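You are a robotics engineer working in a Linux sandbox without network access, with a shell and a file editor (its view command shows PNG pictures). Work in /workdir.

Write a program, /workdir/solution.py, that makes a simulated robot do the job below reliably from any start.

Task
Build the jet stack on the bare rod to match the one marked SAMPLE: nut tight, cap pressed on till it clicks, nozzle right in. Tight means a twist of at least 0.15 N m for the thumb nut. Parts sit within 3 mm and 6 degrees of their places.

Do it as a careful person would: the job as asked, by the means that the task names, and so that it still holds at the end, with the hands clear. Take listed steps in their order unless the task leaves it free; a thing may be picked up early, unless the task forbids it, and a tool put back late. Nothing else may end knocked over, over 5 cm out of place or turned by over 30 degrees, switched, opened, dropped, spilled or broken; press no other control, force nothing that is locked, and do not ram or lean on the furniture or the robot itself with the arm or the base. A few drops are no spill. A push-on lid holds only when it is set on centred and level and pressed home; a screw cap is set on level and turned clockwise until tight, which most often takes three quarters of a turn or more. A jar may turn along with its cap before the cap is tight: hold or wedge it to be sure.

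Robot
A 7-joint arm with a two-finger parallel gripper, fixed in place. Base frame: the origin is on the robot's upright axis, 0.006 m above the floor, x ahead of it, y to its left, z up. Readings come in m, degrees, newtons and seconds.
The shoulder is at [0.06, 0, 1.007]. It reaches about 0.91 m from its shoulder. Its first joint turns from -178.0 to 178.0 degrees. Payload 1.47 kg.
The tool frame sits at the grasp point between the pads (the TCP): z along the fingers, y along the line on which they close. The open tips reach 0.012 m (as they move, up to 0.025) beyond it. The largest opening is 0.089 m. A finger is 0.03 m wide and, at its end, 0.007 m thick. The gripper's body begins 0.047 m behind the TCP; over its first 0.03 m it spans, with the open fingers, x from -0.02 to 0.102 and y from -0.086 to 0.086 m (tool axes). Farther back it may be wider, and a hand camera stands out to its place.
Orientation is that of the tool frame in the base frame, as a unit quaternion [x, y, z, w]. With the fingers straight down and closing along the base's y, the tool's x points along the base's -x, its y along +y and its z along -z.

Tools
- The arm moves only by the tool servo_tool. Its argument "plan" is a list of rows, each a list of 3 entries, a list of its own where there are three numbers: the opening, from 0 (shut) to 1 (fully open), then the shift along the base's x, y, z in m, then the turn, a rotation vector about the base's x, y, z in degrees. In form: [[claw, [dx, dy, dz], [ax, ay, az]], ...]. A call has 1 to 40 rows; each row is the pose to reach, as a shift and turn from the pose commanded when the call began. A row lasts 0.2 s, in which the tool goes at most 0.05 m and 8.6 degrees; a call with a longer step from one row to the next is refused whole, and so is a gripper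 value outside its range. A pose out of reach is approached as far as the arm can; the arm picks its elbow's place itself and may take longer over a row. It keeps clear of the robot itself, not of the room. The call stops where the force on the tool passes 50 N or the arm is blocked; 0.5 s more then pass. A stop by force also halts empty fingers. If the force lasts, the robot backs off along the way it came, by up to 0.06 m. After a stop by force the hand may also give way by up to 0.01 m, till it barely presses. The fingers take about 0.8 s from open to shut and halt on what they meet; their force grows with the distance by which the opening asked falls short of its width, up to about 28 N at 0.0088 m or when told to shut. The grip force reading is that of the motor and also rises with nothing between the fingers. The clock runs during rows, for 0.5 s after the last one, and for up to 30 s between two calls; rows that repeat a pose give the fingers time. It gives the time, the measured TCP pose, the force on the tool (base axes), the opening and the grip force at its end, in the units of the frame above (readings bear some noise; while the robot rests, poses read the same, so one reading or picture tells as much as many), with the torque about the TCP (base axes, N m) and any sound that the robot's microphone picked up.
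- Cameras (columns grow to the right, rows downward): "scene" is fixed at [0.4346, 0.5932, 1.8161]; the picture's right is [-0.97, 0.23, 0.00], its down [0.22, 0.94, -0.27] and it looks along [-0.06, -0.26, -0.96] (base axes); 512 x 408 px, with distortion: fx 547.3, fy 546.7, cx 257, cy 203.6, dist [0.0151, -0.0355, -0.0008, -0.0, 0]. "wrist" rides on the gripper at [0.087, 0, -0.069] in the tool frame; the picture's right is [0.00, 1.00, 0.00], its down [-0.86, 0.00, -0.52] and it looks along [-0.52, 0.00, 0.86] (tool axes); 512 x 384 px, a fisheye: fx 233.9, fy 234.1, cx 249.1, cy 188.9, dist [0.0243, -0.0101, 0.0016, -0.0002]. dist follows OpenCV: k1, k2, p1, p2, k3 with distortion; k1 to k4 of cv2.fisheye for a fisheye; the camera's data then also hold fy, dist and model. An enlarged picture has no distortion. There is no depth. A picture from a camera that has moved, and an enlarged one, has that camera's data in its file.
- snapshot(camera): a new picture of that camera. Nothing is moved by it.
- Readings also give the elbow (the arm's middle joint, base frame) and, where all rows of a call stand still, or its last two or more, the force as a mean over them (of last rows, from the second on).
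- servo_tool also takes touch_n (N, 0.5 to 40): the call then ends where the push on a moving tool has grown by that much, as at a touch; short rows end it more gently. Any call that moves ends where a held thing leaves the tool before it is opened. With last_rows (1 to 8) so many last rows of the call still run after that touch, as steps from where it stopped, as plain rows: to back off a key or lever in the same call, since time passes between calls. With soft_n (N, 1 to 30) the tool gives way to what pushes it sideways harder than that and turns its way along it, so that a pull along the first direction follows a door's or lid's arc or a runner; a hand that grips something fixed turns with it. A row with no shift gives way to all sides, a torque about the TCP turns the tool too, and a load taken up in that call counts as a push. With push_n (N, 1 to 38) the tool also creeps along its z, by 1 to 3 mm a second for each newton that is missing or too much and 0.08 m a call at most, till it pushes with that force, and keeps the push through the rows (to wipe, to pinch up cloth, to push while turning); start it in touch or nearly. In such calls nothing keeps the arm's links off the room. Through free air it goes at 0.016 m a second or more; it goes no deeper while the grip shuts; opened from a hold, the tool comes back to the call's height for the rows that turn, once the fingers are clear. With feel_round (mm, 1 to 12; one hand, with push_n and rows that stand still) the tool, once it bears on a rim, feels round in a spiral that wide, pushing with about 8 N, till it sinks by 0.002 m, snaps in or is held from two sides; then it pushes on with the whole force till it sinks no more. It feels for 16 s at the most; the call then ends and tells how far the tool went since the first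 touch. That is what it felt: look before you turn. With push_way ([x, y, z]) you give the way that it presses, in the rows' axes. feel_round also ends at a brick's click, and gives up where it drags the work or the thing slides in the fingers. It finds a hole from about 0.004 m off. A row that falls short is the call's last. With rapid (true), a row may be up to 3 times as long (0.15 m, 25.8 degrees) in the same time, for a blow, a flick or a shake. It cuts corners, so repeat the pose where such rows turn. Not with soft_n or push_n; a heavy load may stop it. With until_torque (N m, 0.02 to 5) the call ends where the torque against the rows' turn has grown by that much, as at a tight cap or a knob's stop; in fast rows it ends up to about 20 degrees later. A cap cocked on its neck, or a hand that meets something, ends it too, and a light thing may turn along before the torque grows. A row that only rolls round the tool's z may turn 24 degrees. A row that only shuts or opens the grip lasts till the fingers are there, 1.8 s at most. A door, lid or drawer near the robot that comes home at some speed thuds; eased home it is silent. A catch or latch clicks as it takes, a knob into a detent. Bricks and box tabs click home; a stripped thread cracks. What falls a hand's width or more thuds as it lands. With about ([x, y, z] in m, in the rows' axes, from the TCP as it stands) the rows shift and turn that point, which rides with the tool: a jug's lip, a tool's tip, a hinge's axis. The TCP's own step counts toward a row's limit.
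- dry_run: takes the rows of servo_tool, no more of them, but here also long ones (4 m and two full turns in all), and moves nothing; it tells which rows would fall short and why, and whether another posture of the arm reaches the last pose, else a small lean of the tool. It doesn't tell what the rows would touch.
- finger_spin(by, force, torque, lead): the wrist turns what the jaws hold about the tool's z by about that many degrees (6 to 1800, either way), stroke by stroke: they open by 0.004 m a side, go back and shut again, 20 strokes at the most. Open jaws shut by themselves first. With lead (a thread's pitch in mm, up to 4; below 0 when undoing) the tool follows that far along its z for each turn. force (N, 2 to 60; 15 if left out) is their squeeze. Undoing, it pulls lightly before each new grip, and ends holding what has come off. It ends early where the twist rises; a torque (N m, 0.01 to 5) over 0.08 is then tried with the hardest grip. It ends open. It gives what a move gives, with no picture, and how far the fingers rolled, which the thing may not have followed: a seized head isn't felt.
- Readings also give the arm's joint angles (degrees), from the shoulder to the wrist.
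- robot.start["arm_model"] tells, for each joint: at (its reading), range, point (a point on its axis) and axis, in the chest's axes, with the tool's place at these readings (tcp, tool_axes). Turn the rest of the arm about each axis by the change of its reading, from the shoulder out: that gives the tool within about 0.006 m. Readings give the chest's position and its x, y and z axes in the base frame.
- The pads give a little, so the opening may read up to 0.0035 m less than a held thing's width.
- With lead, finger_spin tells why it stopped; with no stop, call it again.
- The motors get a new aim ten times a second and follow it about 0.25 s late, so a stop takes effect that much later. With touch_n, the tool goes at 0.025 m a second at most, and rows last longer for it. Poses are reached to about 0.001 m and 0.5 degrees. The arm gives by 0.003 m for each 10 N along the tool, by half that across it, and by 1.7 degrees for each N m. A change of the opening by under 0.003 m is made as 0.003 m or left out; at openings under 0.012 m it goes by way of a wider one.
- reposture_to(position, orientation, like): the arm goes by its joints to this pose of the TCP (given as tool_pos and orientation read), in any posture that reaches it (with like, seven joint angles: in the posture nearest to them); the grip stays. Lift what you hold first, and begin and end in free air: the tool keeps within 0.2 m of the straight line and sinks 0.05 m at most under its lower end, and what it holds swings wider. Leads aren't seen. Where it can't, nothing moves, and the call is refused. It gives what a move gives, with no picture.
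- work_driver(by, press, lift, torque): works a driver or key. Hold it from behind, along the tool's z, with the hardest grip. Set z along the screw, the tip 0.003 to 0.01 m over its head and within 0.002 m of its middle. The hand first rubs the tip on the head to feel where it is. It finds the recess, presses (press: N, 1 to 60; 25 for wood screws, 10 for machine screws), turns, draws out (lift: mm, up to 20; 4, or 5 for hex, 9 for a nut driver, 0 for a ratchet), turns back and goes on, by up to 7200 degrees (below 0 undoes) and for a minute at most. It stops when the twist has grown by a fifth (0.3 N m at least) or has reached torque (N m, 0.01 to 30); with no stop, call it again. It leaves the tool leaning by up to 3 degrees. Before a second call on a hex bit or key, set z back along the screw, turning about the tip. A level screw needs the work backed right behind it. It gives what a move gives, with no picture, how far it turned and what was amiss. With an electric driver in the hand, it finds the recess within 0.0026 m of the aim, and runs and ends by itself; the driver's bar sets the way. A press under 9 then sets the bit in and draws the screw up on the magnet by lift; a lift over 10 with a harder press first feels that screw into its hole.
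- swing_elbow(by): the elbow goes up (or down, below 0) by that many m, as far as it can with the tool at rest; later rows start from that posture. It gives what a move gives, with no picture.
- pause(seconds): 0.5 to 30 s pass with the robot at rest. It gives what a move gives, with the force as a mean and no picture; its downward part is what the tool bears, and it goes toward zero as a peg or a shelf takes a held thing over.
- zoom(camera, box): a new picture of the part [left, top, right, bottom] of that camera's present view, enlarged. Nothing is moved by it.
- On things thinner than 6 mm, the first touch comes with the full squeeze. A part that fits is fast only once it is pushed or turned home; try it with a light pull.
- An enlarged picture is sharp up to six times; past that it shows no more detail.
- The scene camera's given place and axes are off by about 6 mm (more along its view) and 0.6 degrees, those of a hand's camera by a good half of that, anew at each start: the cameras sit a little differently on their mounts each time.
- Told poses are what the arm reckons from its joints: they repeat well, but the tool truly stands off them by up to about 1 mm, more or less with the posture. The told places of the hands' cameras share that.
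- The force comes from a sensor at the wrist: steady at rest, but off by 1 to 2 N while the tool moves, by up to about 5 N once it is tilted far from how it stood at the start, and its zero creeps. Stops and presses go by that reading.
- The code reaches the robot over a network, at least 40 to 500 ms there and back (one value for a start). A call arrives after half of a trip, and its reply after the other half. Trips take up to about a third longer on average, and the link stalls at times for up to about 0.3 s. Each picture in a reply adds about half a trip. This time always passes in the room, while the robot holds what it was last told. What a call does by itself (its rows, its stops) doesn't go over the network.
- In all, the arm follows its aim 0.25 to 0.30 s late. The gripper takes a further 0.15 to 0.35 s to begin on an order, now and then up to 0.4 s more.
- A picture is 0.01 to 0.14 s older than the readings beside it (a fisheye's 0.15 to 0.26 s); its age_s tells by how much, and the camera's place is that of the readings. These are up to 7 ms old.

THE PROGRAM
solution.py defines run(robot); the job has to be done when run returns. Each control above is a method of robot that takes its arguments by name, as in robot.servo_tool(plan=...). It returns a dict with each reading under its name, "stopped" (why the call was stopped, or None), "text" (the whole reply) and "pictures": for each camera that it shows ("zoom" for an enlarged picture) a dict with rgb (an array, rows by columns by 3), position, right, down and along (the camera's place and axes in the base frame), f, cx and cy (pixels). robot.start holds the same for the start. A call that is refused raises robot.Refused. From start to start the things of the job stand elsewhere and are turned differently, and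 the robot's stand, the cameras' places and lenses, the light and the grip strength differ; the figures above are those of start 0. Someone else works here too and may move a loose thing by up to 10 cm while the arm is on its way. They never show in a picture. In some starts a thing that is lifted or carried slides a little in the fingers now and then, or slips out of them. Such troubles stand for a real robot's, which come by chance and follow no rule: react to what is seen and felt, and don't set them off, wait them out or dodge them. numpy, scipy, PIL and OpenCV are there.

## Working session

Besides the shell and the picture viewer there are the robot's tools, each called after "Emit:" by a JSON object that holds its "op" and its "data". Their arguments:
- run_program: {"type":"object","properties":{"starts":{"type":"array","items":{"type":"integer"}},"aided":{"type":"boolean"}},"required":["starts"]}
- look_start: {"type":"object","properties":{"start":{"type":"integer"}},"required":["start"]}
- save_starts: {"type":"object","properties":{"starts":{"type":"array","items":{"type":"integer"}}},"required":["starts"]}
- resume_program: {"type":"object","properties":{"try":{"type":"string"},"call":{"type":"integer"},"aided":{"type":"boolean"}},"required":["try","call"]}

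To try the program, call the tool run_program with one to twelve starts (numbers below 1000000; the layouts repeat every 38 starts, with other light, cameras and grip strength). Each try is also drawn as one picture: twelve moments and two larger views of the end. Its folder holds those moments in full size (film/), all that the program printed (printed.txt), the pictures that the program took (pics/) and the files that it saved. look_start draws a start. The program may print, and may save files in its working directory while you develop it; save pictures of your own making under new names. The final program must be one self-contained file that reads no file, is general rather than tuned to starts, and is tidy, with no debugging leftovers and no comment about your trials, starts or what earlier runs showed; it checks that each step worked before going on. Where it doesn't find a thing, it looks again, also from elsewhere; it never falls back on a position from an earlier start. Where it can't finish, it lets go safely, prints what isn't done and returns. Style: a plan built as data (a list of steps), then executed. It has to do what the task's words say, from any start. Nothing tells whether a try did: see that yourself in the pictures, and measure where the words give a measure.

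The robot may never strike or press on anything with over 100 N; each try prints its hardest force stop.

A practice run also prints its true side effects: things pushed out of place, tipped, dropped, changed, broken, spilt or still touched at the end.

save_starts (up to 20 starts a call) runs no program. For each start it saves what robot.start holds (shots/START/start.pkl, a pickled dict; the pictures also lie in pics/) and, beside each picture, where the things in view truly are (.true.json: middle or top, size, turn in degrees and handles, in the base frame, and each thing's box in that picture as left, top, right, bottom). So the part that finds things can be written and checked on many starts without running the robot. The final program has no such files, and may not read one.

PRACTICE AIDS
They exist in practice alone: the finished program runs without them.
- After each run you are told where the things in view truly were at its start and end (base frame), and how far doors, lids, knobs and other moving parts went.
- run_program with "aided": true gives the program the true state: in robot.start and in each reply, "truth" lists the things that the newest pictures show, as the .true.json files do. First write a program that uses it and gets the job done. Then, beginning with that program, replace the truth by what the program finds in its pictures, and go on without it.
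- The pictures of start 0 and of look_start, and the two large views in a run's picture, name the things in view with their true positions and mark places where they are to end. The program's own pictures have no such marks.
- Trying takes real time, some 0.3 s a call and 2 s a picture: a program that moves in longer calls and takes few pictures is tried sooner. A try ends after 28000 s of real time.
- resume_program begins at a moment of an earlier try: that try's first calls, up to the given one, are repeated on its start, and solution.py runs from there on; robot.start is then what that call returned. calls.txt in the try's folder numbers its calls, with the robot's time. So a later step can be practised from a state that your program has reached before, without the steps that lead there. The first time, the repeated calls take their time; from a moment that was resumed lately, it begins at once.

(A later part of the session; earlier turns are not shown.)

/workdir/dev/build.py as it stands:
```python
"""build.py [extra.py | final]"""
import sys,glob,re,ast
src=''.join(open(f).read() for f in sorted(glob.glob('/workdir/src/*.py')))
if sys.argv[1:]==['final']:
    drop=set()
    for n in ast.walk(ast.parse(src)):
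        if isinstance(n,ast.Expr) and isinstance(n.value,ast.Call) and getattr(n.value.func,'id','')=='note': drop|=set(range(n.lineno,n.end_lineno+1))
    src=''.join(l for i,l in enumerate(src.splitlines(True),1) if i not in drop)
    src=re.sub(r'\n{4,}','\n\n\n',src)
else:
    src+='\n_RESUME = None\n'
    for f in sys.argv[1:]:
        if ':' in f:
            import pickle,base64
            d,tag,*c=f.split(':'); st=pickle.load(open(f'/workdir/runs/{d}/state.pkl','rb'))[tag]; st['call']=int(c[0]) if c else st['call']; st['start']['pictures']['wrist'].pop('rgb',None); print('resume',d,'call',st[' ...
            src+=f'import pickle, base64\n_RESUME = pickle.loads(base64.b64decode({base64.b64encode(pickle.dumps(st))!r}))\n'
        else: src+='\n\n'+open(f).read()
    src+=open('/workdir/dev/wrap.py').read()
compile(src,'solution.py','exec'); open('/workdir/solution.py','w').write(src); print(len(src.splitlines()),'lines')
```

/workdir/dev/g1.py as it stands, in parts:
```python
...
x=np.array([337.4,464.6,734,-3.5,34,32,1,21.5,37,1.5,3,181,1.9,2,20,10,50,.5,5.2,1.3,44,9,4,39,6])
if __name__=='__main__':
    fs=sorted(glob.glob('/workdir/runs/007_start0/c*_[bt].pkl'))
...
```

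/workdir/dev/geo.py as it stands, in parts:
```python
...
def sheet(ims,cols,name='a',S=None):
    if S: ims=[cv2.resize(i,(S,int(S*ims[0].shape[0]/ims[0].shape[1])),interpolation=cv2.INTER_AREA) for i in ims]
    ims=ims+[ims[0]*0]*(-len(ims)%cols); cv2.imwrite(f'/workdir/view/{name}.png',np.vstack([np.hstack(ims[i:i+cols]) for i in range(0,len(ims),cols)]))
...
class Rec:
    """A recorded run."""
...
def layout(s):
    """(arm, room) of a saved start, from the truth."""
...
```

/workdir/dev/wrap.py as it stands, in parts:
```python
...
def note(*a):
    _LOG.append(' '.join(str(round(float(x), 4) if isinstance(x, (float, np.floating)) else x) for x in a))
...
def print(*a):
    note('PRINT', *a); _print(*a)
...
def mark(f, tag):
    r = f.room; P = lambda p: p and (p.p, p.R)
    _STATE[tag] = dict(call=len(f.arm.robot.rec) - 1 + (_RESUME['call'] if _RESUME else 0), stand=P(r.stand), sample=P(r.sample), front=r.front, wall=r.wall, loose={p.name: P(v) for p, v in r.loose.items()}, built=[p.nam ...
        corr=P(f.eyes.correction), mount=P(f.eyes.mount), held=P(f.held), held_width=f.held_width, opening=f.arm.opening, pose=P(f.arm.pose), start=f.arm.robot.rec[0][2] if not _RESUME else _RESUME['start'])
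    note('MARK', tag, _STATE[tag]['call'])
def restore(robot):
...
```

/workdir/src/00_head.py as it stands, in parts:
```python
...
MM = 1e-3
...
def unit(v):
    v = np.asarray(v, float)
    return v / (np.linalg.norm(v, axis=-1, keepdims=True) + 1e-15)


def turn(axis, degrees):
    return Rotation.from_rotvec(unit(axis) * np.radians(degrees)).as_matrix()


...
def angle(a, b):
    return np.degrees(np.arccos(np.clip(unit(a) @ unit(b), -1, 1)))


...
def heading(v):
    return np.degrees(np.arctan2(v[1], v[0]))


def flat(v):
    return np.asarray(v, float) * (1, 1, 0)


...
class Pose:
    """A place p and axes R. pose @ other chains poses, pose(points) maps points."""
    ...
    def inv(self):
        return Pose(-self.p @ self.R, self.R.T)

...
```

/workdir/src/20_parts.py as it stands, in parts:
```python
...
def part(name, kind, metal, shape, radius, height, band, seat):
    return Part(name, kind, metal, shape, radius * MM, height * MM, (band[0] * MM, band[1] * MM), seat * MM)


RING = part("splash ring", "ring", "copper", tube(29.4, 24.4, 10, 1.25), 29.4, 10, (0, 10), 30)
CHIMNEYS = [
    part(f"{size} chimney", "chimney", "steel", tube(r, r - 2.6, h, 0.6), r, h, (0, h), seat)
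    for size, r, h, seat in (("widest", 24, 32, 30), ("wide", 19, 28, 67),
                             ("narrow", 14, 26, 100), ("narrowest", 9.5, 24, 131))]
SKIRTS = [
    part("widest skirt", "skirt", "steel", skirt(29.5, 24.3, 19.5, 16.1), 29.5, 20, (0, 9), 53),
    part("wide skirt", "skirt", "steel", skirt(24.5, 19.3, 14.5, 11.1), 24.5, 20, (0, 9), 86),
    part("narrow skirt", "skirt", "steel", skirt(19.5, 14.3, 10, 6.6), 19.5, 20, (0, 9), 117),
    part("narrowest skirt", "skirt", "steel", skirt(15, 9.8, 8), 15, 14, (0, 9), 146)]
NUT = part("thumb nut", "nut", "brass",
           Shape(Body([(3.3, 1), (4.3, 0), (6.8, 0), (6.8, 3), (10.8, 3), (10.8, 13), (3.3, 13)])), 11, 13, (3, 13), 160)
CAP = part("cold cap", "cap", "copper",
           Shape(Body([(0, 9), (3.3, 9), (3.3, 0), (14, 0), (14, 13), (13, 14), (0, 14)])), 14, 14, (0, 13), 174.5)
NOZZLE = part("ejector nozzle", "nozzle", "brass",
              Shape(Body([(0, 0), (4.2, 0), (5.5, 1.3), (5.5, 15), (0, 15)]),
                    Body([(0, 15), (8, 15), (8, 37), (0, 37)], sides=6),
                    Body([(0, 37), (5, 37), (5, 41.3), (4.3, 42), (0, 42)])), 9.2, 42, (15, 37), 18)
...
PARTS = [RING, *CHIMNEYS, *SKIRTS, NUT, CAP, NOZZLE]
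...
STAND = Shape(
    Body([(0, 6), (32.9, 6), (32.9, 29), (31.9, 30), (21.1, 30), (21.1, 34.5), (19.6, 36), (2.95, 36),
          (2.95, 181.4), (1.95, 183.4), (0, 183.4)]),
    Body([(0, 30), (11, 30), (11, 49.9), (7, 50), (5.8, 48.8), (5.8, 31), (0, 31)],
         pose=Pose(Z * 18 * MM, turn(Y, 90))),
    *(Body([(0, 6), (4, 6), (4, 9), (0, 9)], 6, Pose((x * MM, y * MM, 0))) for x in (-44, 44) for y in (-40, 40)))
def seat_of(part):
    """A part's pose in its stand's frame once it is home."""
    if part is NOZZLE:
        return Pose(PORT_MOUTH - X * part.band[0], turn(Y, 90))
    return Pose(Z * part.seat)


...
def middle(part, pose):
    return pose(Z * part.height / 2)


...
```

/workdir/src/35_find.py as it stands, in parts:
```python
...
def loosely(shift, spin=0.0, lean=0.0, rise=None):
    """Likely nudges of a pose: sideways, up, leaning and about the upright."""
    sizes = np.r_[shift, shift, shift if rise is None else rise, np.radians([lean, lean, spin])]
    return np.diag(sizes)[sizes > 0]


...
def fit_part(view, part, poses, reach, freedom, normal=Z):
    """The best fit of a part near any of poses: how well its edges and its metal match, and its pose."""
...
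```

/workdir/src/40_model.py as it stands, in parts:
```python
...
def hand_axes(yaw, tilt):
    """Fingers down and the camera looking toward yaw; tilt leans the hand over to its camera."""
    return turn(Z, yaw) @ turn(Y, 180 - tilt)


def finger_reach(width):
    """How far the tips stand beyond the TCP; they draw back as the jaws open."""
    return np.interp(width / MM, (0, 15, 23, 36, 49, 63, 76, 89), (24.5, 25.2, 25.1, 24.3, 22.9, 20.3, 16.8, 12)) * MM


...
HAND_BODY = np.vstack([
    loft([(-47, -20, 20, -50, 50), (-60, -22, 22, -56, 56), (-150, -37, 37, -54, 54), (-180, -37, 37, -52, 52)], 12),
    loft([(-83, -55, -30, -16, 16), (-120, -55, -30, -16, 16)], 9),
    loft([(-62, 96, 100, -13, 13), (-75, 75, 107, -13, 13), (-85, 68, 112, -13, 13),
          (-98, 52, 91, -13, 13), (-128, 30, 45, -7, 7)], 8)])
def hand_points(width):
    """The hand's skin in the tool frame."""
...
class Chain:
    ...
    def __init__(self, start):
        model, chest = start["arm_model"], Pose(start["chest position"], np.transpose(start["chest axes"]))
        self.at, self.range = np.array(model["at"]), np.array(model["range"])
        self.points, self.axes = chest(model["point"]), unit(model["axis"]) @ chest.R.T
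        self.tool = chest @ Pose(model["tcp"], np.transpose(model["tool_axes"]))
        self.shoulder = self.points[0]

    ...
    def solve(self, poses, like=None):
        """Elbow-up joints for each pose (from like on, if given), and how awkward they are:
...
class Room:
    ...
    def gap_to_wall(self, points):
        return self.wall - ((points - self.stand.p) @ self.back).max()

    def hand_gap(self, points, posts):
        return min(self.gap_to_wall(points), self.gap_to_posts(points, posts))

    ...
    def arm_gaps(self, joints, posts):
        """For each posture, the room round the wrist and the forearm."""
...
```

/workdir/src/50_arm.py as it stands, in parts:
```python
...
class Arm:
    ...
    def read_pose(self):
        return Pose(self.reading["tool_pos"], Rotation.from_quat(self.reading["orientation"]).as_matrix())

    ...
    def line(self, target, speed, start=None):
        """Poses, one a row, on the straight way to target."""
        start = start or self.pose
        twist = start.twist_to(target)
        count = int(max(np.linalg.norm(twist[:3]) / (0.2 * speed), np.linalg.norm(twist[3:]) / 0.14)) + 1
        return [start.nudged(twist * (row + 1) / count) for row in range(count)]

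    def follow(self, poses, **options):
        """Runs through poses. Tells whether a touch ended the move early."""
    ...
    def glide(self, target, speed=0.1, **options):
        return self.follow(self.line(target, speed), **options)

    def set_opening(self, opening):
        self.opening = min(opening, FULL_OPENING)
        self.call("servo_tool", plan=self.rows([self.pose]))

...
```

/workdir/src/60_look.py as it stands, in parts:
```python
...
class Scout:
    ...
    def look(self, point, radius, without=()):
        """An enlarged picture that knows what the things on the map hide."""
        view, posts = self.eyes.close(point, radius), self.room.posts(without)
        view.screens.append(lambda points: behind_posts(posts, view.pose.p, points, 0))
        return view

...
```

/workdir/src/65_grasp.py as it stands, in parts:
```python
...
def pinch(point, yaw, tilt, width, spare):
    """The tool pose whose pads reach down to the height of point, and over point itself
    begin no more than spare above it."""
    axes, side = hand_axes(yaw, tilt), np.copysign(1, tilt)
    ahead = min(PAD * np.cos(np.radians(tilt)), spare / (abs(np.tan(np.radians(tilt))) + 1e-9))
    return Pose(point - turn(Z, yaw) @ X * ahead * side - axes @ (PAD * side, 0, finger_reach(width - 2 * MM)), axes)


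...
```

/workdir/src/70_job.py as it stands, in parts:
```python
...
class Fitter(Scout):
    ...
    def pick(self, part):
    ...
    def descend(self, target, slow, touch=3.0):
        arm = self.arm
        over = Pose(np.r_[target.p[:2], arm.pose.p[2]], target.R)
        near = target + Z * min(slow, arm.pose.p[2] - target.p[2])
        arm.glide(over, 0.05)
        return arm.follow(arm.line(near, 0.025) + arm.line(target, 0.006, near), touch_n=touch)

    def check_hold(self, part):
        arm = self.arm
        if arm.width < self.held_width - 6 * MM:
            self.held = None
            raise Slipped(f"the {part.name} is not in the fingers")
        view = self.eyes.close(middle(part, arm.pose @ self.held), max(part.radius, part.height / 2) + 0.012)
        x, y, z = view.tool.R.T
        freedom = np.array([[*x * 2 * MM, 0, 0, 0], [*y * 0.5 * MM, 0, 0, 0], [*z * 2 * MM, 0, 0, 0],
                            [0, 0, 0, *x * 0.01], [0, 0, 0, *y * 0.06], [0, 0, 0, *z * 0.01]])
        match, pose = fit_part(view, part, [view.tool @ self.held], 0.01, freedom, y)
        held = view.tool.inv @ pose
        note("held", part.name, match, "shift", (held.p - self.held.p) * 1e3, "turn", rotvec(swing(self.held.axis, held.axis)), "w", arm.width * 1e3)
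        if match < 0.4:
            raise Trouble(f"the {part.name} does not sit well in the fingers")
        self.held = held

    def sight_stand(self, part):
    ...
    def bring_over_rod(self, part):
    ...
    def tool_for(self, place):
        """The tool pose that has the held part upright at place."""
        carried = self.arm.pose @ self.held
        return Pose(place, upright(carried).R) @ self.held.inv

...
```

Emit:
{"op": "resume_program", "data": {"try": "018_start0", "call": 253, "aided": true}}

```text
start 0: the program ran to its end; ended at 666 s after 18 calls; force stops 0; side effects: js hood is still touched; picture: runs/019_start0/film.png
truly, at the start (base frame, m): splash ring middle [0.337, 0.352, 0.739], turned 84.0 degrees; widest chimney middle [0.157, 0.491, 0.75], turned -150.0 degrees; widest skirt middle [0.447, 0.535, 0.744], turned -155.0 degrees; wide chimney middle [0.303, 0.589, 0.748], turned -175.0 degrees; wide skirt middle [0.066, 0.42, 0.744], turned -11.0 degrees; narrow chimney middle [0.139, 0.35, 0.747], turned -159.0 degrees; narrow skirt middle [0.618, 0.366, 0.744], turned -126.0 degrees; narrowest chimney middle [0.192, 0.41, 0.746], turned 67.0 degrees; narrowest skirt middle [0.067, 0.345, 0.741], turned 87.0 degrees; ejector nozzle middle [0.533, 0.467, 0.742], turned 0.0 degrees; thumb nut middle [0.47, 0.384, 0.741], turned 54.0 degrees; cold cap middle [0.724, 0.417, 0.741], turned -17.0 degrees
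truly, at the end (base frame, m): splash ring middle [0.337, 0.464, 0.769], turned 75.0 degrees; widest skirt middle [0.338, 0.464, 0.797], turned -135.0 degrees; wide chimney middle [0.338, 0.464, 0.815], turned -175.0 degrees; wide skirt middle [0.338, 0.464, 0.83], turned -81.0 degrees; narrow chimney middle [0.338, 0.464, 0.847], turned 151.0 degrees; narrow skirt middle [0.337, 0.464, 0.861], turned -81.0 degrees; narrowest chimney middle [0.337, 0.464, 0.877], turned 57.0 degrees; narrowest skirt middle [0.337, 0.464, 0.887], turned 7.0 degrees; ejector nozzle middle [0.533, 0.467, 0.742], turned 0.0 degrees; thumb nut middle [0.337, 0.464, 0.9], turned 98.0 degrees; cold cap middle [0.337, 0.463, 0.94], turned 37.0 degrees
ll last):
  File "solution.py", line 1383, in run
    try: _run(tap)
         ~~~~^^^^^
  File "solution.py", line 1317, in run
    f.pick(CAP); f.bring_over_rod(CAP); stand=f.sight_stand(CAP); f.check_hold(CAP); mark(f,'cap_over')
                                                                  ~~~~~~~~~~~~^^^^^
  File "solution.py", line 1244, in check_hold
    raise Trouble(f"the {part.name} does not sit well in the fingers")
<run_path>.Trouble: the cold cap does not sit well in the fingers
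```

```bash
cd /workdir && cut -c1-330 runs/019_start0/log.txt | grep -v -e track -e pause -e zoom
```

```text
calib [337.38 463.65 733.3 ] -3.5998 [-1.32 -0.06  5.88] [-0.06  0.1   0.07] 0
room  -0.216 0.176
  #1 finger_spin {'by': 1800, 'force': 15, 'torque': 0.25, 'lead': 1.0} t 634.7 p [336.7 463.9 922. ] F [ 0.   0.3 -0.3] M [-0.06 -0.04  0.02] w 32.9 0.1 J [ 36  17  26 104 -10  60   4] {'fingers rolled': 768.0, 'strokes': 7} STOP the twist at the wrist rose to the torque asked for
 1.0]]
fingers rolled: 768.0
strokes: 7
stopped: the twist at the wrist rose to the torque asked for
MARK spun 254
  #2 servo_tool {'rows': 5, 'd': [0.0, 0.0, 60.0]} t 636.6 p [336.5 464.  982.1] F [ 0.   0.2 -0.4] M [-0.05 -0.05  0.01] w 32.9 0.0 J [35 14 27 98 -8 69  3]  
seated thumb nut 0.5117 [0.3  0.51 0.44] 0.4391
MARK cap 257
  #5 servo_tool {'rows': 22, 'd': [319.3, -10.1, -134.6]} t 644.3 p [655.9 453.9 847.9] F [-0.3  0.7  0.2] M [-0.11 -0.06 -0.01] w 37.9 0.0 J [ 36  49  -1  73  20  38 116]  
  #6 servo_tool {'rows': 6, 'd': [65.9, -40.4, -35.9]} t 646.4 p [722.2 413.2 811.8] F [0.2 0.5 0.2] M [-0.08  0.    0.  ] w 37.6 0.0 J [ 35  57  -7  67  28  31 141]  
pick cold cap 1.4204 29.0 0.7845 [-0.52  0.08 -0.35]
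  #9 servo_tool {'rows': 1, 'd': [-0.2, -0.1, 0.0]} t 649.5 p [721.7 413.3 811.6] F [ 0.   0.6 -0.1] M [-0.08 -0.03  0.  ] w 37.6 0.0 J [ 35  57  -7  67  28  31 142]  
  #10 servo_tool {'touch_n': 3.0, 'rows': 13, 'd': [0.0, 0.0, -47.9]} t 653.0 p [721.6 413.5 763.4] F [-0.3  0.5 -0.6] M [-0.05 -0.09 -0.01] w 37.6 0.0 J [ 35  62  -6  65  30  27 140]  
  #11 servo_tool {'rows': 1, 'd': [0.0, 0.0, 0.0]} t 654.7 p [721.8 413.7 763.5] F [-0.4  0.5 -0.4] M [-0.07 -0.11 -0.03] w 28.1 23.7 J [ 35  62  -6  65  30  28 140]  
  #12 servo_tool {'rows': 4, 'd': [0.0, 0.0, 48.0]} t 656.6 p [721.5 413.2 811.1] F [-0.1  0.6 -1.3] M [-0.05 -0.07 -0.02] w 28.1 23.6 J [ 35  57  -8  67  29  32 142]  
held cold cap 0.7964 shift [ 0.32  0.05 -0.38] turn [ 0.12 -0.21 -0.06] w 28.1
  #15 servo_tool {'rows': 14, 'd': [-383.4, 46.7, 151.0]} t 662.3 p [337.7 459.2 962.7] F [-0.1  0.6 -1. ] M [-0.08 -0.04  0.01] w 28.1 23.0 J [ 45   2   8 123  33  40 110]  
stand 0.6465 [-0.21  0.34 -0.08]
held cold cap 0.2237 shift [-795.83   -0.    898.14] turn [ 0.01  0.33 -0.  ] w 28.1
PRINT ll last):
  File "solution.py", line 1383, in run
    try: _run(tap)
         ~~~~^^^^^
  File "solution.py", line 1317, in run
    f.pick(CAP); f.bring_over_rod(CAP); stand=f.sight_stand(CAP); f.check_hold(CAP); mark(f,'cap_over')
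                                                                  ~~~~~~~~~~~~^^^^^
  File "solution.py", line 1244, in check_hold
    raise Trouble(f"the {part.name} does not sit well in the fingers")
<run_path>.Trouble: the cold cap does not sit well in the fingers

cpu 1.7781
```

```bash
cd /workdir && cat > /tmp/a.py <<'E'
exec(open('/workdir/dev/geo.py').read())
r=Rec('019*')
import glob
fs=sorted(glob.glob(r.d+'/pics/*.png')); print(fs)
ims=[cv2.imread(f)[::-1,::-1].copy() for f in fs]
sheet([ims[0],ims[2],ims[4]],3,'a',450)
E
python /tmp/a.py 2>&1 | tail -3 || true; python - <<'E'
import glob,cv2,numpy as np
fs=sorted(glob.glob('/workdir/runs/019*/pics/*.png')); print(fs)
ims=[cv2.resize(cv2.imread(f)[::-1,::-1],(450,450),interpolation=cv2.INTER_AREA) for f in fs]
cv2.imwrite('/workdir/view/a.png',np.hstack([ims[0],ims[2],ims[4]]))
E
```

```text
['/workdir/runs/019_start0/pics/306_zoom.png', '/workdir/runs/019_start0/pics/310_zoom.png', '/workdir/runs/019_start0/pics/316_zoom.png', '/workdir/runs/019_start0/pics/319_zoom.png', '/workdir/runs/019_start0/pics/320_zoom.png']
['/workdir/runs/019_start0/pics/306_zoom.png', '/workdir/runs/019_start0/pics/310_zoom.png', '/workdir/runs/019_start0/pics/316_zoom.png', '/workdir/runs/019_start0/pics/319_zoom.png', '/workdir/runs/019_start0/pics/320_zoom.png']
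```

View /workdir/view/a.png

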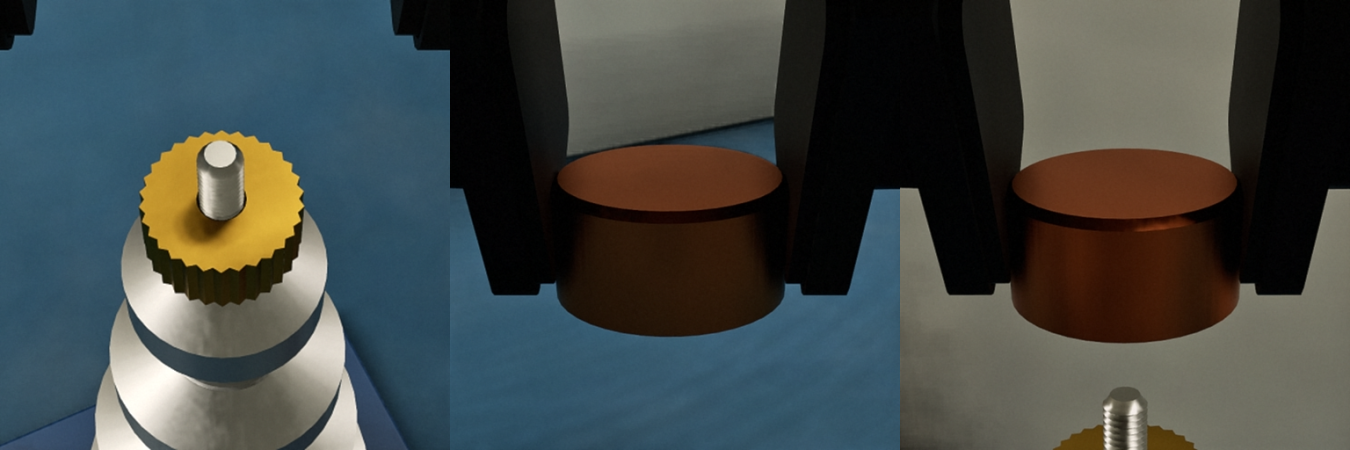

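```bash
cd /workdir && sed -i 's/match, pose = fit_part(view, part, \[view.tool @ self.held\], 0.01, freedom, y)/match, pose = fit_part(view, part, [view.tool @ self.held], 0.01, freedom, view.pose.axis)/' src/70_job.py && cat > dev/x5.py <<'E'
def seated(f,part):
    room=f.room; at=room.stand @ seat_of(part)
    view = f.look(middle(part,at), max(part.radius,part.height/2) + 0.015, without=(STAND,))
    match, pose = fit_part(view, part, [at], 0.012, loosely(1 * MM, 0, 2, 2 * MM), unit(flat(view.pose.axis)))
    note("seated", part.name, match, (pose.p - at.p) * 1e3, angle(pose.axis, at.axis))
def run(robot):
    f=restore(robot); a=f.arm; a.pose=a.read_pose(); room=f.room
    f.pick(CAP); f.bring_over_rod(CAP); stand=f.sight_stand(CAP); f.check_hold(CAP); mark(f,'cap_over')
    t=f.descend(f.tool_for(stand(Z*(CAP.seat-3*MM))),slow=0.02,touch=3)
    note('cap touch',t,((a.read_pose()@f.held).p-stand(Z*CAP.seat))*1e3)
    a.set_opening(f.held_width+10*MM); a.glide(a.pose+a.pose.axis*-0.06,0.06); f.held=None
    seated(f,CAP); mark(f,'cap_on')
    a.set_opening(0.004)
    yaw=heading(-a.pose.R[:,0])
    top=stand(Z*(CAP.seat+CAP.height+finger_reach(0.004)))
    a.glide(Pose(top+Z*0.03,hand_axes(yaw,0)))
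    t=f.descend(Pose(top-Z*0.003,hand_axes(yaw,0)),slow=0.012,touch=3)
    note('tip touch',(a.read_pose().p-top)*1e3)
    for n in (6,12,20,28,36,38):
        a.follow([a.pose]*6,push_n=n); note('push',n,(a.read_pose().p-top)*1e3)
    a.glide(a.pose+Z*0.06,0.06)
    seated(f,CAP)
    room.built.append(CAP); mark(f,'nozzle')
E
python dev/build.py dev/x5.py 019_start0:cap
```

```text
resume 019_start0 call 257
1380 lines
```

Emit:
{"op": "resume_program", "data": {"try": "019_start0", "call": 257, "aided": true}}

```text
start 0: the program ran to its end; ended at 699 s after 31 calls; force stops 0; side effects: none; picture: runs/020_start0/film.png
truly, at the start (base frame, m): splash ring middle [0.337, 0.352, 0.739], turned 84.0 degrees; widest chimney middle [0.157, 0.491, 0.75], turned -150.0 degrees; widest skirt middle [0.447, 0.535, 0.744], turned -155.0 degrees; wide chimney middle [0.303, 0.589, 0.748], turned -175.0 degrees; wide skirt middle [0.066, 0.42, 0.744], turned -11.0 degrees; narrow chimney middle [0.139, 0.35, 0.747], turned -159.0 degrees; narrow skirt middle [0.618, 0.366, 0.744], turned -126.0 degrees; narrowest chimney middle [0.192, 0.41, 0.746], turned 67.0 degrees; narrowest skirt middle [0.067, 0.345, 0.741], turned 87.0 degrees; ejector nozzle middle [0.533, 0.467, 0.742], turned 0.0 degrees; thumb nut middle [0.47, 0.384, 0.741], turned 54.0 degrees; cold cap middle [0.724, 0.417, 0.741], turned -17.0 degrees
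truly, at the end (base frame, m): splash ring middle [0.337, 0.464, 0.769], turned 75.0 degrees; widest skirt middle [0.338, 0.464, 0.797], turned -135.0 degrees; wide skirt middle [0.338, 0.464, 0.83], turned -81.0 degrees; narrow skirt middle [0.337, 0.464, 0.861], turned -81.0 degrees; narrowest skirt middle [0.337, 0.464, 0.887], turned 7.0 degrees; ejector nozzle middle [0.533, 0.467, 0.742], turned 0.0 degrees; thumb nut middle [0.337, 0.464, 0.9], turned 98.0 degrees; cold cap middle [0.337, 0.464, 0.917], turned 31.0 degrees
ine 1376, in run
    try: _run(tap)
         ~~~~^^^^^
  File "solution.py", line 1323, in run
    a.glide(a.pose+Z*0.06,0.06)
    ~~~~~~~^^^^^^^^^^^^^^^^^^^^
  File "solution.py", line 893, in glide
    return self.follow(self.line(target, speed), **options)
           ~~~~~~~~~~~^^^^^^^^^^^^^^^^^^^^^^^^^^^^^^^^^^^^^
  File "solution.py", line 885, in follow
    raise Trouble(stopped)
<run_path>.Trouble: stopped in row 5: the held thing left the tool; the commanded pose is now the measured one
```

```bash
cd /workdir && cut -c1-330 runs/020_start0/log.txt | grep -v -e track -e pause -e zoom | sed -n '/cap_over/,$p'
```

```text
MARK cap_over 271
  #15 servo_tool {'rows': 1, 'd': [-0.1, 0.5, 0.0]} t 666.5 p [337.8 460.9 963.1] F [-0.1  0.6 -1. ] M [-0.06 -0.04  0.  ] w 28.1 23.0 J [ 44   2   9 123  33  39 110]  
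  #16 servo_tool {'touch_n': 3, 'rows': 19, 'd': [0.0, 0.0, -27.0]} t 669.8 p [337.9 460.6 945.8] F [-0.2  0.1 -0.4] M [-0.06 -0.06  0.01] w 28.1 23.3 J [ 44   3  10 124  35  37 108]  STOP stopped in row 12: TOUCH
cap touch True [-0.04  0.38  7.56]
  #17 servo_tool {'rows': 1, 'd': [0.0, 0.0, 0.0]} t 671.3 p [337.9 460.6 945.9] F [-0.1  0.5 -0.2] M [-0.05 -0.04  0.02] w 37.9 0.0 J [ 44   3  10 124  35  37 108]  
  #18 servo_tool {'rows': 5, 'd': [4.9, -28.7, 52.5]} t 673.3 p [343.  431.6 998.9] F [-0.3  0.6 -0.7] M [-0.05 -0.06 -0.01] w 37.9 0.0 J [ 42  -4   8 124  32  46 110]  
seated cold cap 0.887 [-0.42  0.51  2.5 ] 0.0204
MARK cap_on 277
  #21 servo_tool {'rows': 1, 'd': [0.0, 0.0, 0.0]} t 677.0 p [343.  432.  998.7] F [-0.2  0.5 -0.4] M [-0.05 -0.05  0.  ] w 4.0 0.1 J [ 42  -4   8 124  32  46 110]  
  #22 servo_tool {'rows': 4, 'd': [-5.7, 31.8, -22.4]} t 678.8 p [336.9 464.  976.4] F [ 0.1  0.3 -0.4] M [-0.04 -0.01  0.02] w 4.0 0.0 J [ 48  13  12  99  -3  68 141]  
  #23 servo_tool {'rows': 1, 'd': [0.0, 0.0, 0.0]} t 679.9 p [336.8 463.8 976.5] F [ 0.1  0.2 -0.4] M [-0.03 -0.02  0.01] w 4.0 0.1 J [ 48  13  12  99  -3  68 141]  
  #24 servo_tool {'touch_n': 3, 'rows': 16, 'd': [0.0, 0.0, -33.0]} t 683.2 p [336.8 463.6 949.8] F [0.  0.1 0.5] M [-0.06 -0.02  0.02] w 4.3 0.1 J [ 48  14  12 102  -4  64 142]  STOP stopped in row 12: TOUCH
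tip touch [-0.43 -0.27  3.4 ]
  #25 servo_tool {'push_n': 6, 'rows': 6, 'd': [0.0, 0.0, 0.0]} t 686.1 p [337.1 464.8 949.4] F [-1.6  0.2  6. ] M [-0.09  0.02  0.02] w 0.0 0.5 J [ 48  14  12 102  -3  63 142]  
push 6 [-0.13  0.93  3.  ]
  #26 servo_tool {'push_n': 12, 'rows': 6, 'd': [0.0, 0.0, 0.0]} t 688.3 p [337.2 464.7 949.2] F [-2.1 -2.7 11.7] M [-0.2   0.02  0.02] w 0.0 21.8 J [ 48  14  12 102  -3  63 142]  
push 12 [-0.03  0.83  2.8 ]
  #27 servo_tool {'push_n': 20, 'rows': 6, 'd': [0.0, 0.0, 0.0]} t 690.4 p [337.1 464.8 949. ] F [-4.1 -6.4 19.3] M [-0.28  0.1   0.01] w 0.0 21.7 J [ 48  14  12 102  -4  63 142]  
push 20 [-0.13  0.93  2.6 ]
  #28 servo_tool {'push_n': 28, 'rows': 6, 'd': [0.0, 0.0, 0.0]} t 692.6 p [336.8 464.7 948.1] F [ -6.5 -10.6  28.6] M [-0.45  0.12  0.02] w 0.0 21.5 J [ 48  14  12 102  -4  63 142] {'heard': 'snap'} 
push 28 [-0.43  0.83  1.7 ]
  #29 servo_tool {'push_n': 36, 'rows': 6, 'd': [0.0, 0.0, 0.0]} t 694.8 p [336.8 464.7 948.1] F [ -8.5 -13.9  36. ] M [-0.58  0.17  0.02] w 0.0 21.8 J [ 48  14  12 102  -4  63 142]  
push 36 [-0.43  0.83  1.7 ]
  #30 servo_tool {'push_n': 38, 'rows': 6, 'd': [0.0, 0.0, 0.0]} t 696.9 p [336.8 464.7 948.1] F [ -8.9 -14.7  37.5] M [-0.6   0.17  0.01] w 0.0 21.8 J [ 48  14  12 103  -4  63 142]  
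push 38 [-0.43  0.83  1.7 ]
  #31 servo_tool {'rows': 5, 'd': [0.0, 0.0, 60.0]} t 698.5 p [337.5 464.1 972.3] F [ 0.1  0.3 -0.7] M [-0.05 -0.02  0.02] w 4.0 0.1 J [ 48  14  12 100  -3  67 142]  STOP stopped in row 5: the held thing left the tool
PRINT ine 1376, in run
    try: _run(tap)
         ~~~~^^^^^
  File "solution.py", line 1323, in run
    a.glide(a.pose+Z*0.06,0.06)
    ~~~~~~~^^^^^^^^^^^^^^^^^^^^
  File "solution.py", line 893, in glide
    return self.follow(self.line(target, speed), **options)
           ~~~~~~~~~~~^^^^^^^^^^^^^^^^^^^^^^^^^^^^^^^^^^^^^
  File "solution.py", line 885, in follow
    raise Trouble(stopped)
<run_path>.Trouble: stopped in row 5: the held thing left the tool; the commanded pose is now the measured one

cpu 1.6148
```

```bash
cd /workdir && cat > dev/c1.py <<'E'
exec(open('/workdir/dev/geo.py').read())
ORDER=[RING]+[x for pr in zip(CHIMNEYS,SKIRTS) for x in pr]+[NUT,CAP,NOZZLE]
N={p.name:p for p in PARTS}
def plan(room,arm,target=None,pts=None,k=0.55,t=''):
    im=np.full((int(620*k),int(1100*k),3),255,np.uint8); P=lambda p:tuple(int(v) for v in ((room.stand.inv(np.r_[p[:2],0])[:2]*1e3*(1,-1)+(550,200))*k))
    posts=room.posts()
    for p in posts[np.argsort(posts[:,2])]:
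        g=int(220-(p[2]-room.level)*1100); cv2.circle(im,P(p),int(p[3]*1e3*k),(g,g,g),-1)
    if target: cv2.circle(im,P(middle(target,room.loose[target])),int(target.radius*1e3*k),(0,0,255),-1)
    for y in (room.wall,room.front): cv2.line(im,(0,int((200-y*1e3)*k)),(2000,int((200-y*1e3)*k)),(0,0,0))
    cv2.circle(im,P(arm.chain.shoulder),8,(255,0,0),-1)
    if pts is not None:
        for p in pts: cv2.circle(im,P(p),1,(0,160,0),-1)
    cv2.putText(im,t,(4,im.shape[0]-8),0,0.6,(0,0,0),1)
    return im
if __name__=='__main__':
  ims=[]
  for s,n in ((5,'narrow chimney'),(6,'narrowest chimney'),(9,'narrowest skirt'),(12,'narrowest skirt'),(30,'narrowest skirt'),(13,'widest skirt'),(27,'ejector nozzle')):
    arm,room=layout(s); p=N[n]
    for q in ORDER[:ORDER.index(p)]: room.loose.pop(q,None); room.built.append(q)
    print(s,n,room.stand.inv(middle(p,room.loose[p]))*1e3,'shoulder',room.stand.inv(arm.chain.shoulder)*1e3, heading(room.stand.R.T@room.loose[p].axis))
    ims.append(plan(room,arm,p,t=f'{s} {n}'))
  sheet(ims,2)
E
python dev/c1.py
```

```text
5 narrow chimney [ -6.68 150.95  13.  ] shoulder [ -33.28 -466.03  264.1 ] 0.0
6 narrowest chimney [-58.1  156.05  12.  ] shoulder [-124.37 -633.19  260.  ] 0.0
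9 narrowest skirt [-242.09   78.48    7.  ] shoulder [  34.38 -453.72  269.9 ] 0.0
12 narrowest skirt [-44.23 164.16   7.  ] shoulder [  49.62 -563.73  269.2 ] 0.0
30 narrowest skirt [-54.83 123.27   7.  ] shoulder [  28.34 -477.49  267.9 ] 0.0
13 widest skirt [-24.67 147.8   10.  ] shoulder [ -15.98 -535.    269.  ] 0.0
27 ejector nozzle [130.64 153.32   8.  ] shoulder [-210.03 -491.65  267.9 ] 28.289200175384387
```

View /workdir/view/a.png

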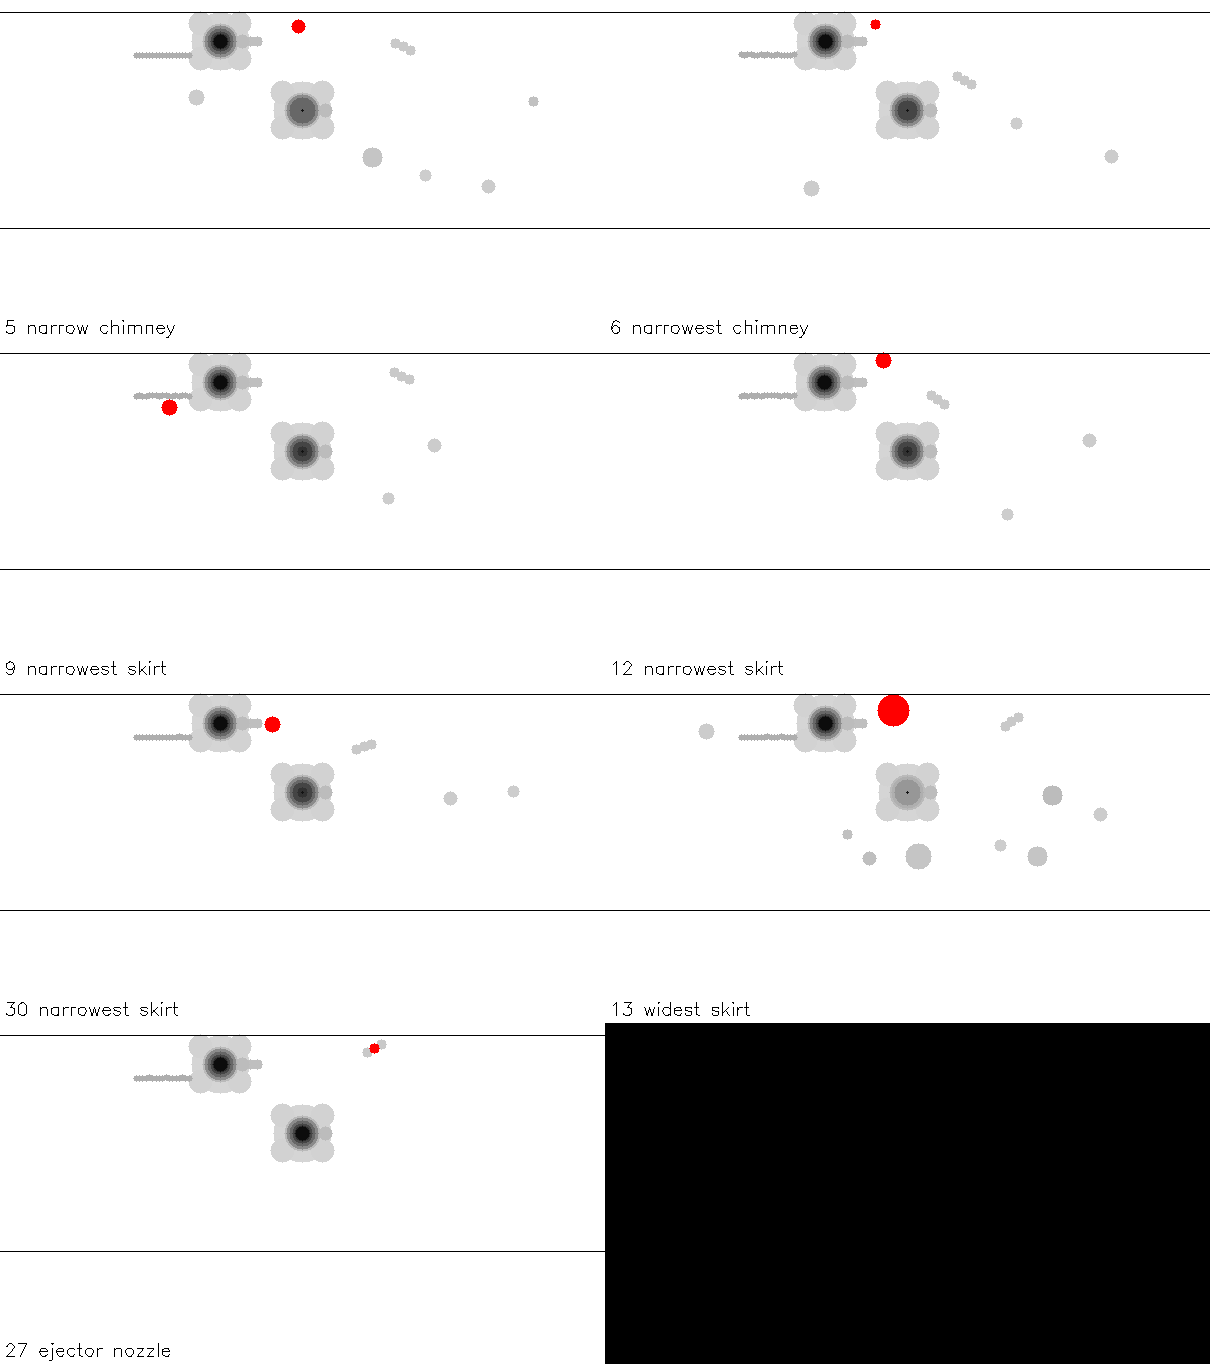

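```bash
cd /workdir && ls runs/013_start6/pics | head -60 | tr '\n' ' '; ls shots/5 shots/5/pics; python - <<'E'
import cv2,numpy as np
ims=[cv2.imread(f'/workdir/shots/{s}/pics/000_scene.png') for s in (5,6,12,13,27,30)]
cv2.imwrite('/workdir/view/a.png',np.vstack([np.hstack(ims[:3]),np.hstack(ims[3:])]))
E
```

```text
000_scene.json 000_scene.png 000_wrist.json 000_wrist.png 001_wrist.json 001_wrist.png 002_zoom.json 002_zoom.png 003_zoom.json 003_zoom.png 007_zoom.json 007_zoom.png 011_zoom.json 011_zoom.png 014_zoom.json 014_zoom.png 020_zoom.json 020_zoom.png 025_zoom.json 025_zoom.png 029_zoom.json 029_zoom.png 032_wrist.json 032_wrist.png 034_zoom.json 034_zoom.png 035_zoom.json 035_zoom.png 036_zoom.json 036_zoom.png 037_zoom.json 037_zoom.png 038_zoom.json 038_zoom.png 039_zoom.json 039_zoom.png 043_wrist.json 043_wrist.png 044_zoom.json 044_zoom.png 045_zoom.json 045_zoom.png 049_wrist.json 049_wrist.png 050_zoom.json 050_zoom.png 051_zoom.json 051_zoom.png 052_zoom.json 052_zoom.png 053_zoom.json 053_zoom.png shots/5:
pics
start.pkl

shots/5/pics:
000_scene.json
000_scene.png
000_scene.true.json
000_wrist.json
000_wrist.png
000_wrist.true.json
```

View /workdir/view/a.png

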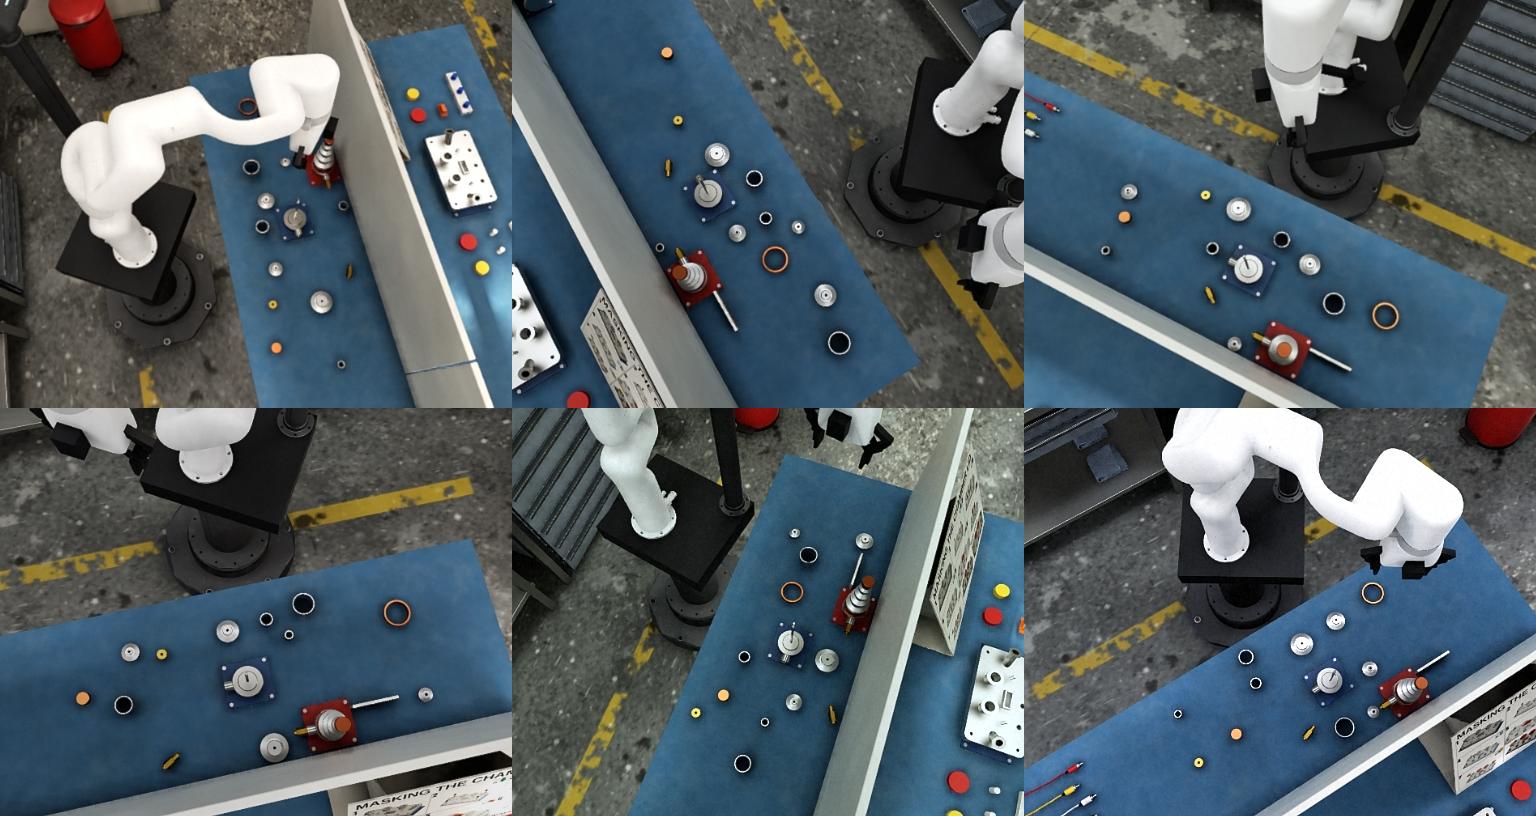

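View /workdir/runs/020_start0/film.png

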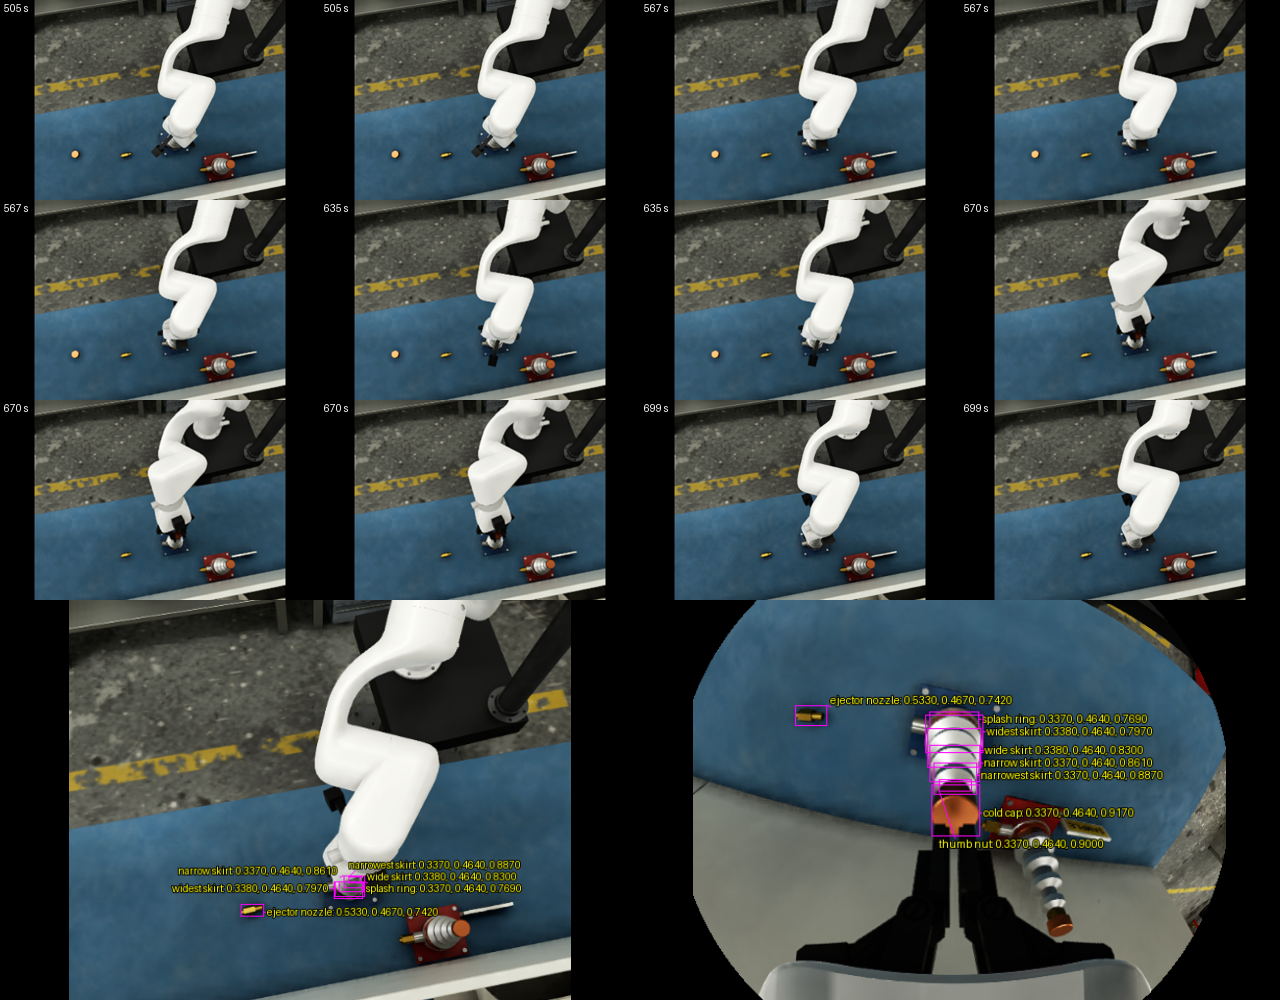

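```bash
cd /workdir && cat > dev/c2.py <<'E'
__name__='x'
exec(open('/workdir/dev/c1.py').read())
if sys.argv[1]=='0':
  o=[]
  for s in range(38):
    arm,room=layout(s)
    o+=[(round(room.stand.inv(q.p)[1]*1e3+p.radius*1e3),round(room.stand.inv(q.p)[1]*1e3),s) for p,q in room.loose.items() if p is not NOZZLE]
  print(sorted(o)[-12:],sorted((2*b-a,b) for a,b,s in o)[:8])
C=((5,'narrow chimney'),(6,'narrowest chimney'),(9,'narrowest skirt'),(12,'narrowest skirt'),(30,'narrowest skirt'),(13,'widest skirt'))
for s,n in C[int(sys.argv[1])::2]:
  for bare in (0,1):
    arm,room=layout(s); p=N[n]; room.wall=0.180
    for q in ORDER[:ORDER.index(p)]:
        room.loose.pop(q,None)
        if not bare: room.built.append(q)
    pose=room.loose[p]; posts=room.posts(without=(p,)); res=[]
    bands=[(p.band,2*p.radius)]+([((0.014,0.0186),0.0322)] if s==13 else [])
    for band,w in bands:
      low=max(band[0]+1.2*MM,band[1]-8*MM); skin=hand_points(w+6*MM)
      for tilt in range(-66,46,4):
        for yaw in range(0,360,5):
          for back in (0,10,20):
            tool=pinch(pose(Z*low),yaw,tilt,w,(band[1]-low)/4)
            if back and abs(tilt)>10: continue
            tool=tool+turn(Z,yaw)@X*(back if back<20 else -10)*MM
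            if room.gap_to_wall(tool(skin))<-0.003: continue
            g=min(room.hand_gap(tool(skin),posts),tool(HAND_BODY)[:,2].min()-room.level)
            if g>0.0005: res.append((g,tilt,yaw,back,w,tool))
    out=[]
    if res:
      J,st=arm.chain.solve([r[-1] for r in res]); ag=room.arm_gaps(J,posts)
      out=sorted([(round(min(r[0],a)*1e3,1),round(r[0]*1e3),r[1],round((r[2]-heading(room.back)+180)%360-180),r[3],round(r[4]*1e3)) for r,a,k in zip(res,ag,st) if np.isfinite(k)])[::-1]
    print(s,n,'bare' if bare else 'built',len(res),len(out),[tuple(float(x) if i==0 else x for i,x in enumerate(o)) for o in out[:6]])
E
export OMP_NUM_THREADS=1; python dev/c2.py 0 & python dev/c2.py 1; wait
```

```text
6 narrowest chimney built 10 9 [(2.5, 3, 34, 2, 0, 19), (2.5, 2, 38, 2, 0, 19), (2.2, 2, -66, -128, 0, 19), (1.3, 1, -62, -128, 0, 19), (1.2, 1, 34, 7, 0, 19), (-1.0, 2, 30, 2, 0, 19)]
6 narrowest chimney bare 34 33 [(3.0, 3, -66, -138, 0, 19), (2.7, 3, -66, -133, 0, 19), (2.5, 3, 34, 2, 0, 19), (2.5, 2, 38, 2, 0, 19), (2.3, 2, -66, -128, 0, 19), (2.1, 2, -62, -138, 0, 19)]
12 narrowest skirt built 0 0 []
12 narrowest skirt bare 0 0 []
13 widest skirt built 147 136 [(8.4, 8, -54, 159, 0, 32), (8.1, 8, -50, 164, 0, 32), (8.0, 8, -58, 159, 0, 32), (7.6, 8, -54, 164, 0, 32), (7.4, 7, -46, 164, 0, 32), (7.3, 7, -58, 164, 0, 32)]
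13 widest skirt bare 194 177 [(8.6, 9, -58, 159, 0, 32), (8.4, 8, -54, 159, 0, 32), (8.1, 8, -50, 164, 0, 32), (7.7, 8, -58, 164, 0, 32), (7.7, 8, -66, -141, 0, 32), (7.6, 8, -54, 164, 0, 32)]
[(158, 134, 28), (158, 139, 9), (159, 140, 21), (165, 141, 21), (165, 151, 5), (166, 156, 6), (167, 148, 33), (168, 138, 21), (174, 150, 14), (175, 151, 17), (177, 148, 13), (179, 164, 12)] [(-231, -202), (-218, -189), (-214, -200), (-213, -198), (-209, -185), (-209, -184), (-205, -180), (-199, -185)]
5 narrow chimney built 62 62 [(6.8, 7, -66, 144, 0, 28), (5.7, 6, -66, 139, 0, 28), (5.5, 5, -62, 144, 0, 28), (5.2, 5, -66, -136, 0, 28), (5.1, 5, -66, -141, 0, 28), (4.9, 5, -62, -141, 0, 28)]
5 narrow chimney bare 141 132 [(9.5, 9, -66, 154, 0, 28), (8.7, 9, -66, -151, 0, 28), (8.0, 8, -62, 154, 0, 28), (8.0, 8, -66, 149, 0, 28), (7.3, 7, -62, -151, 0, 28), (7.3, 7, -66, -146, 0, 28)]
9 narrowest skirt built 83 79 [(10.4, 10, 6, 1, 20, 30), (10.4, 10, -6, -179, 10, 30), (10.1, 10, 2, 1, 20, 30), (9.2, 9, 6, -4, 20, 30), (9.2, 9, -6, 176, 10, 30), (9.0, 9, 2, -4, 20, 30)]
9 narrowest skirt bare 83 79 [(10.4, 10, 6, 1, 20, 30), (10.4, 10, -6, -179, 10, 30), (10.1, 10, 2, 1, 20, 30), (9.2, 9, 6, -4, 20, 30), (9.2, 9, -6, 176, 10, 30), (9.0, 9, 2, -4, 20, 30)]
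30 narrowest skirt built 31 31 [(7.2, 7, 6, 53, 20, 30), (6.6, 7, 6, 48, 20, 30), (5.9, 6, -62, -107, 0, 30), (5.6, 6, -58, -112, 0, 30), (5.0, 5, 6, 43, 20, 30), (5.0, 5, -58, -107, 0, 30)]
30 narrowest skirt bare 43 43 [(7.2, 7, 6, 53, 20, 30), (6.8, 7, -62, -112, 0, 30), (6.6, 7, 6, 48, 20, 30), (6.5, 7, -66, -107, 0, 30), (6.1, 6, -62, -107, 0, 30), (5.6, 6, -58, -112, 0, 30)]
```

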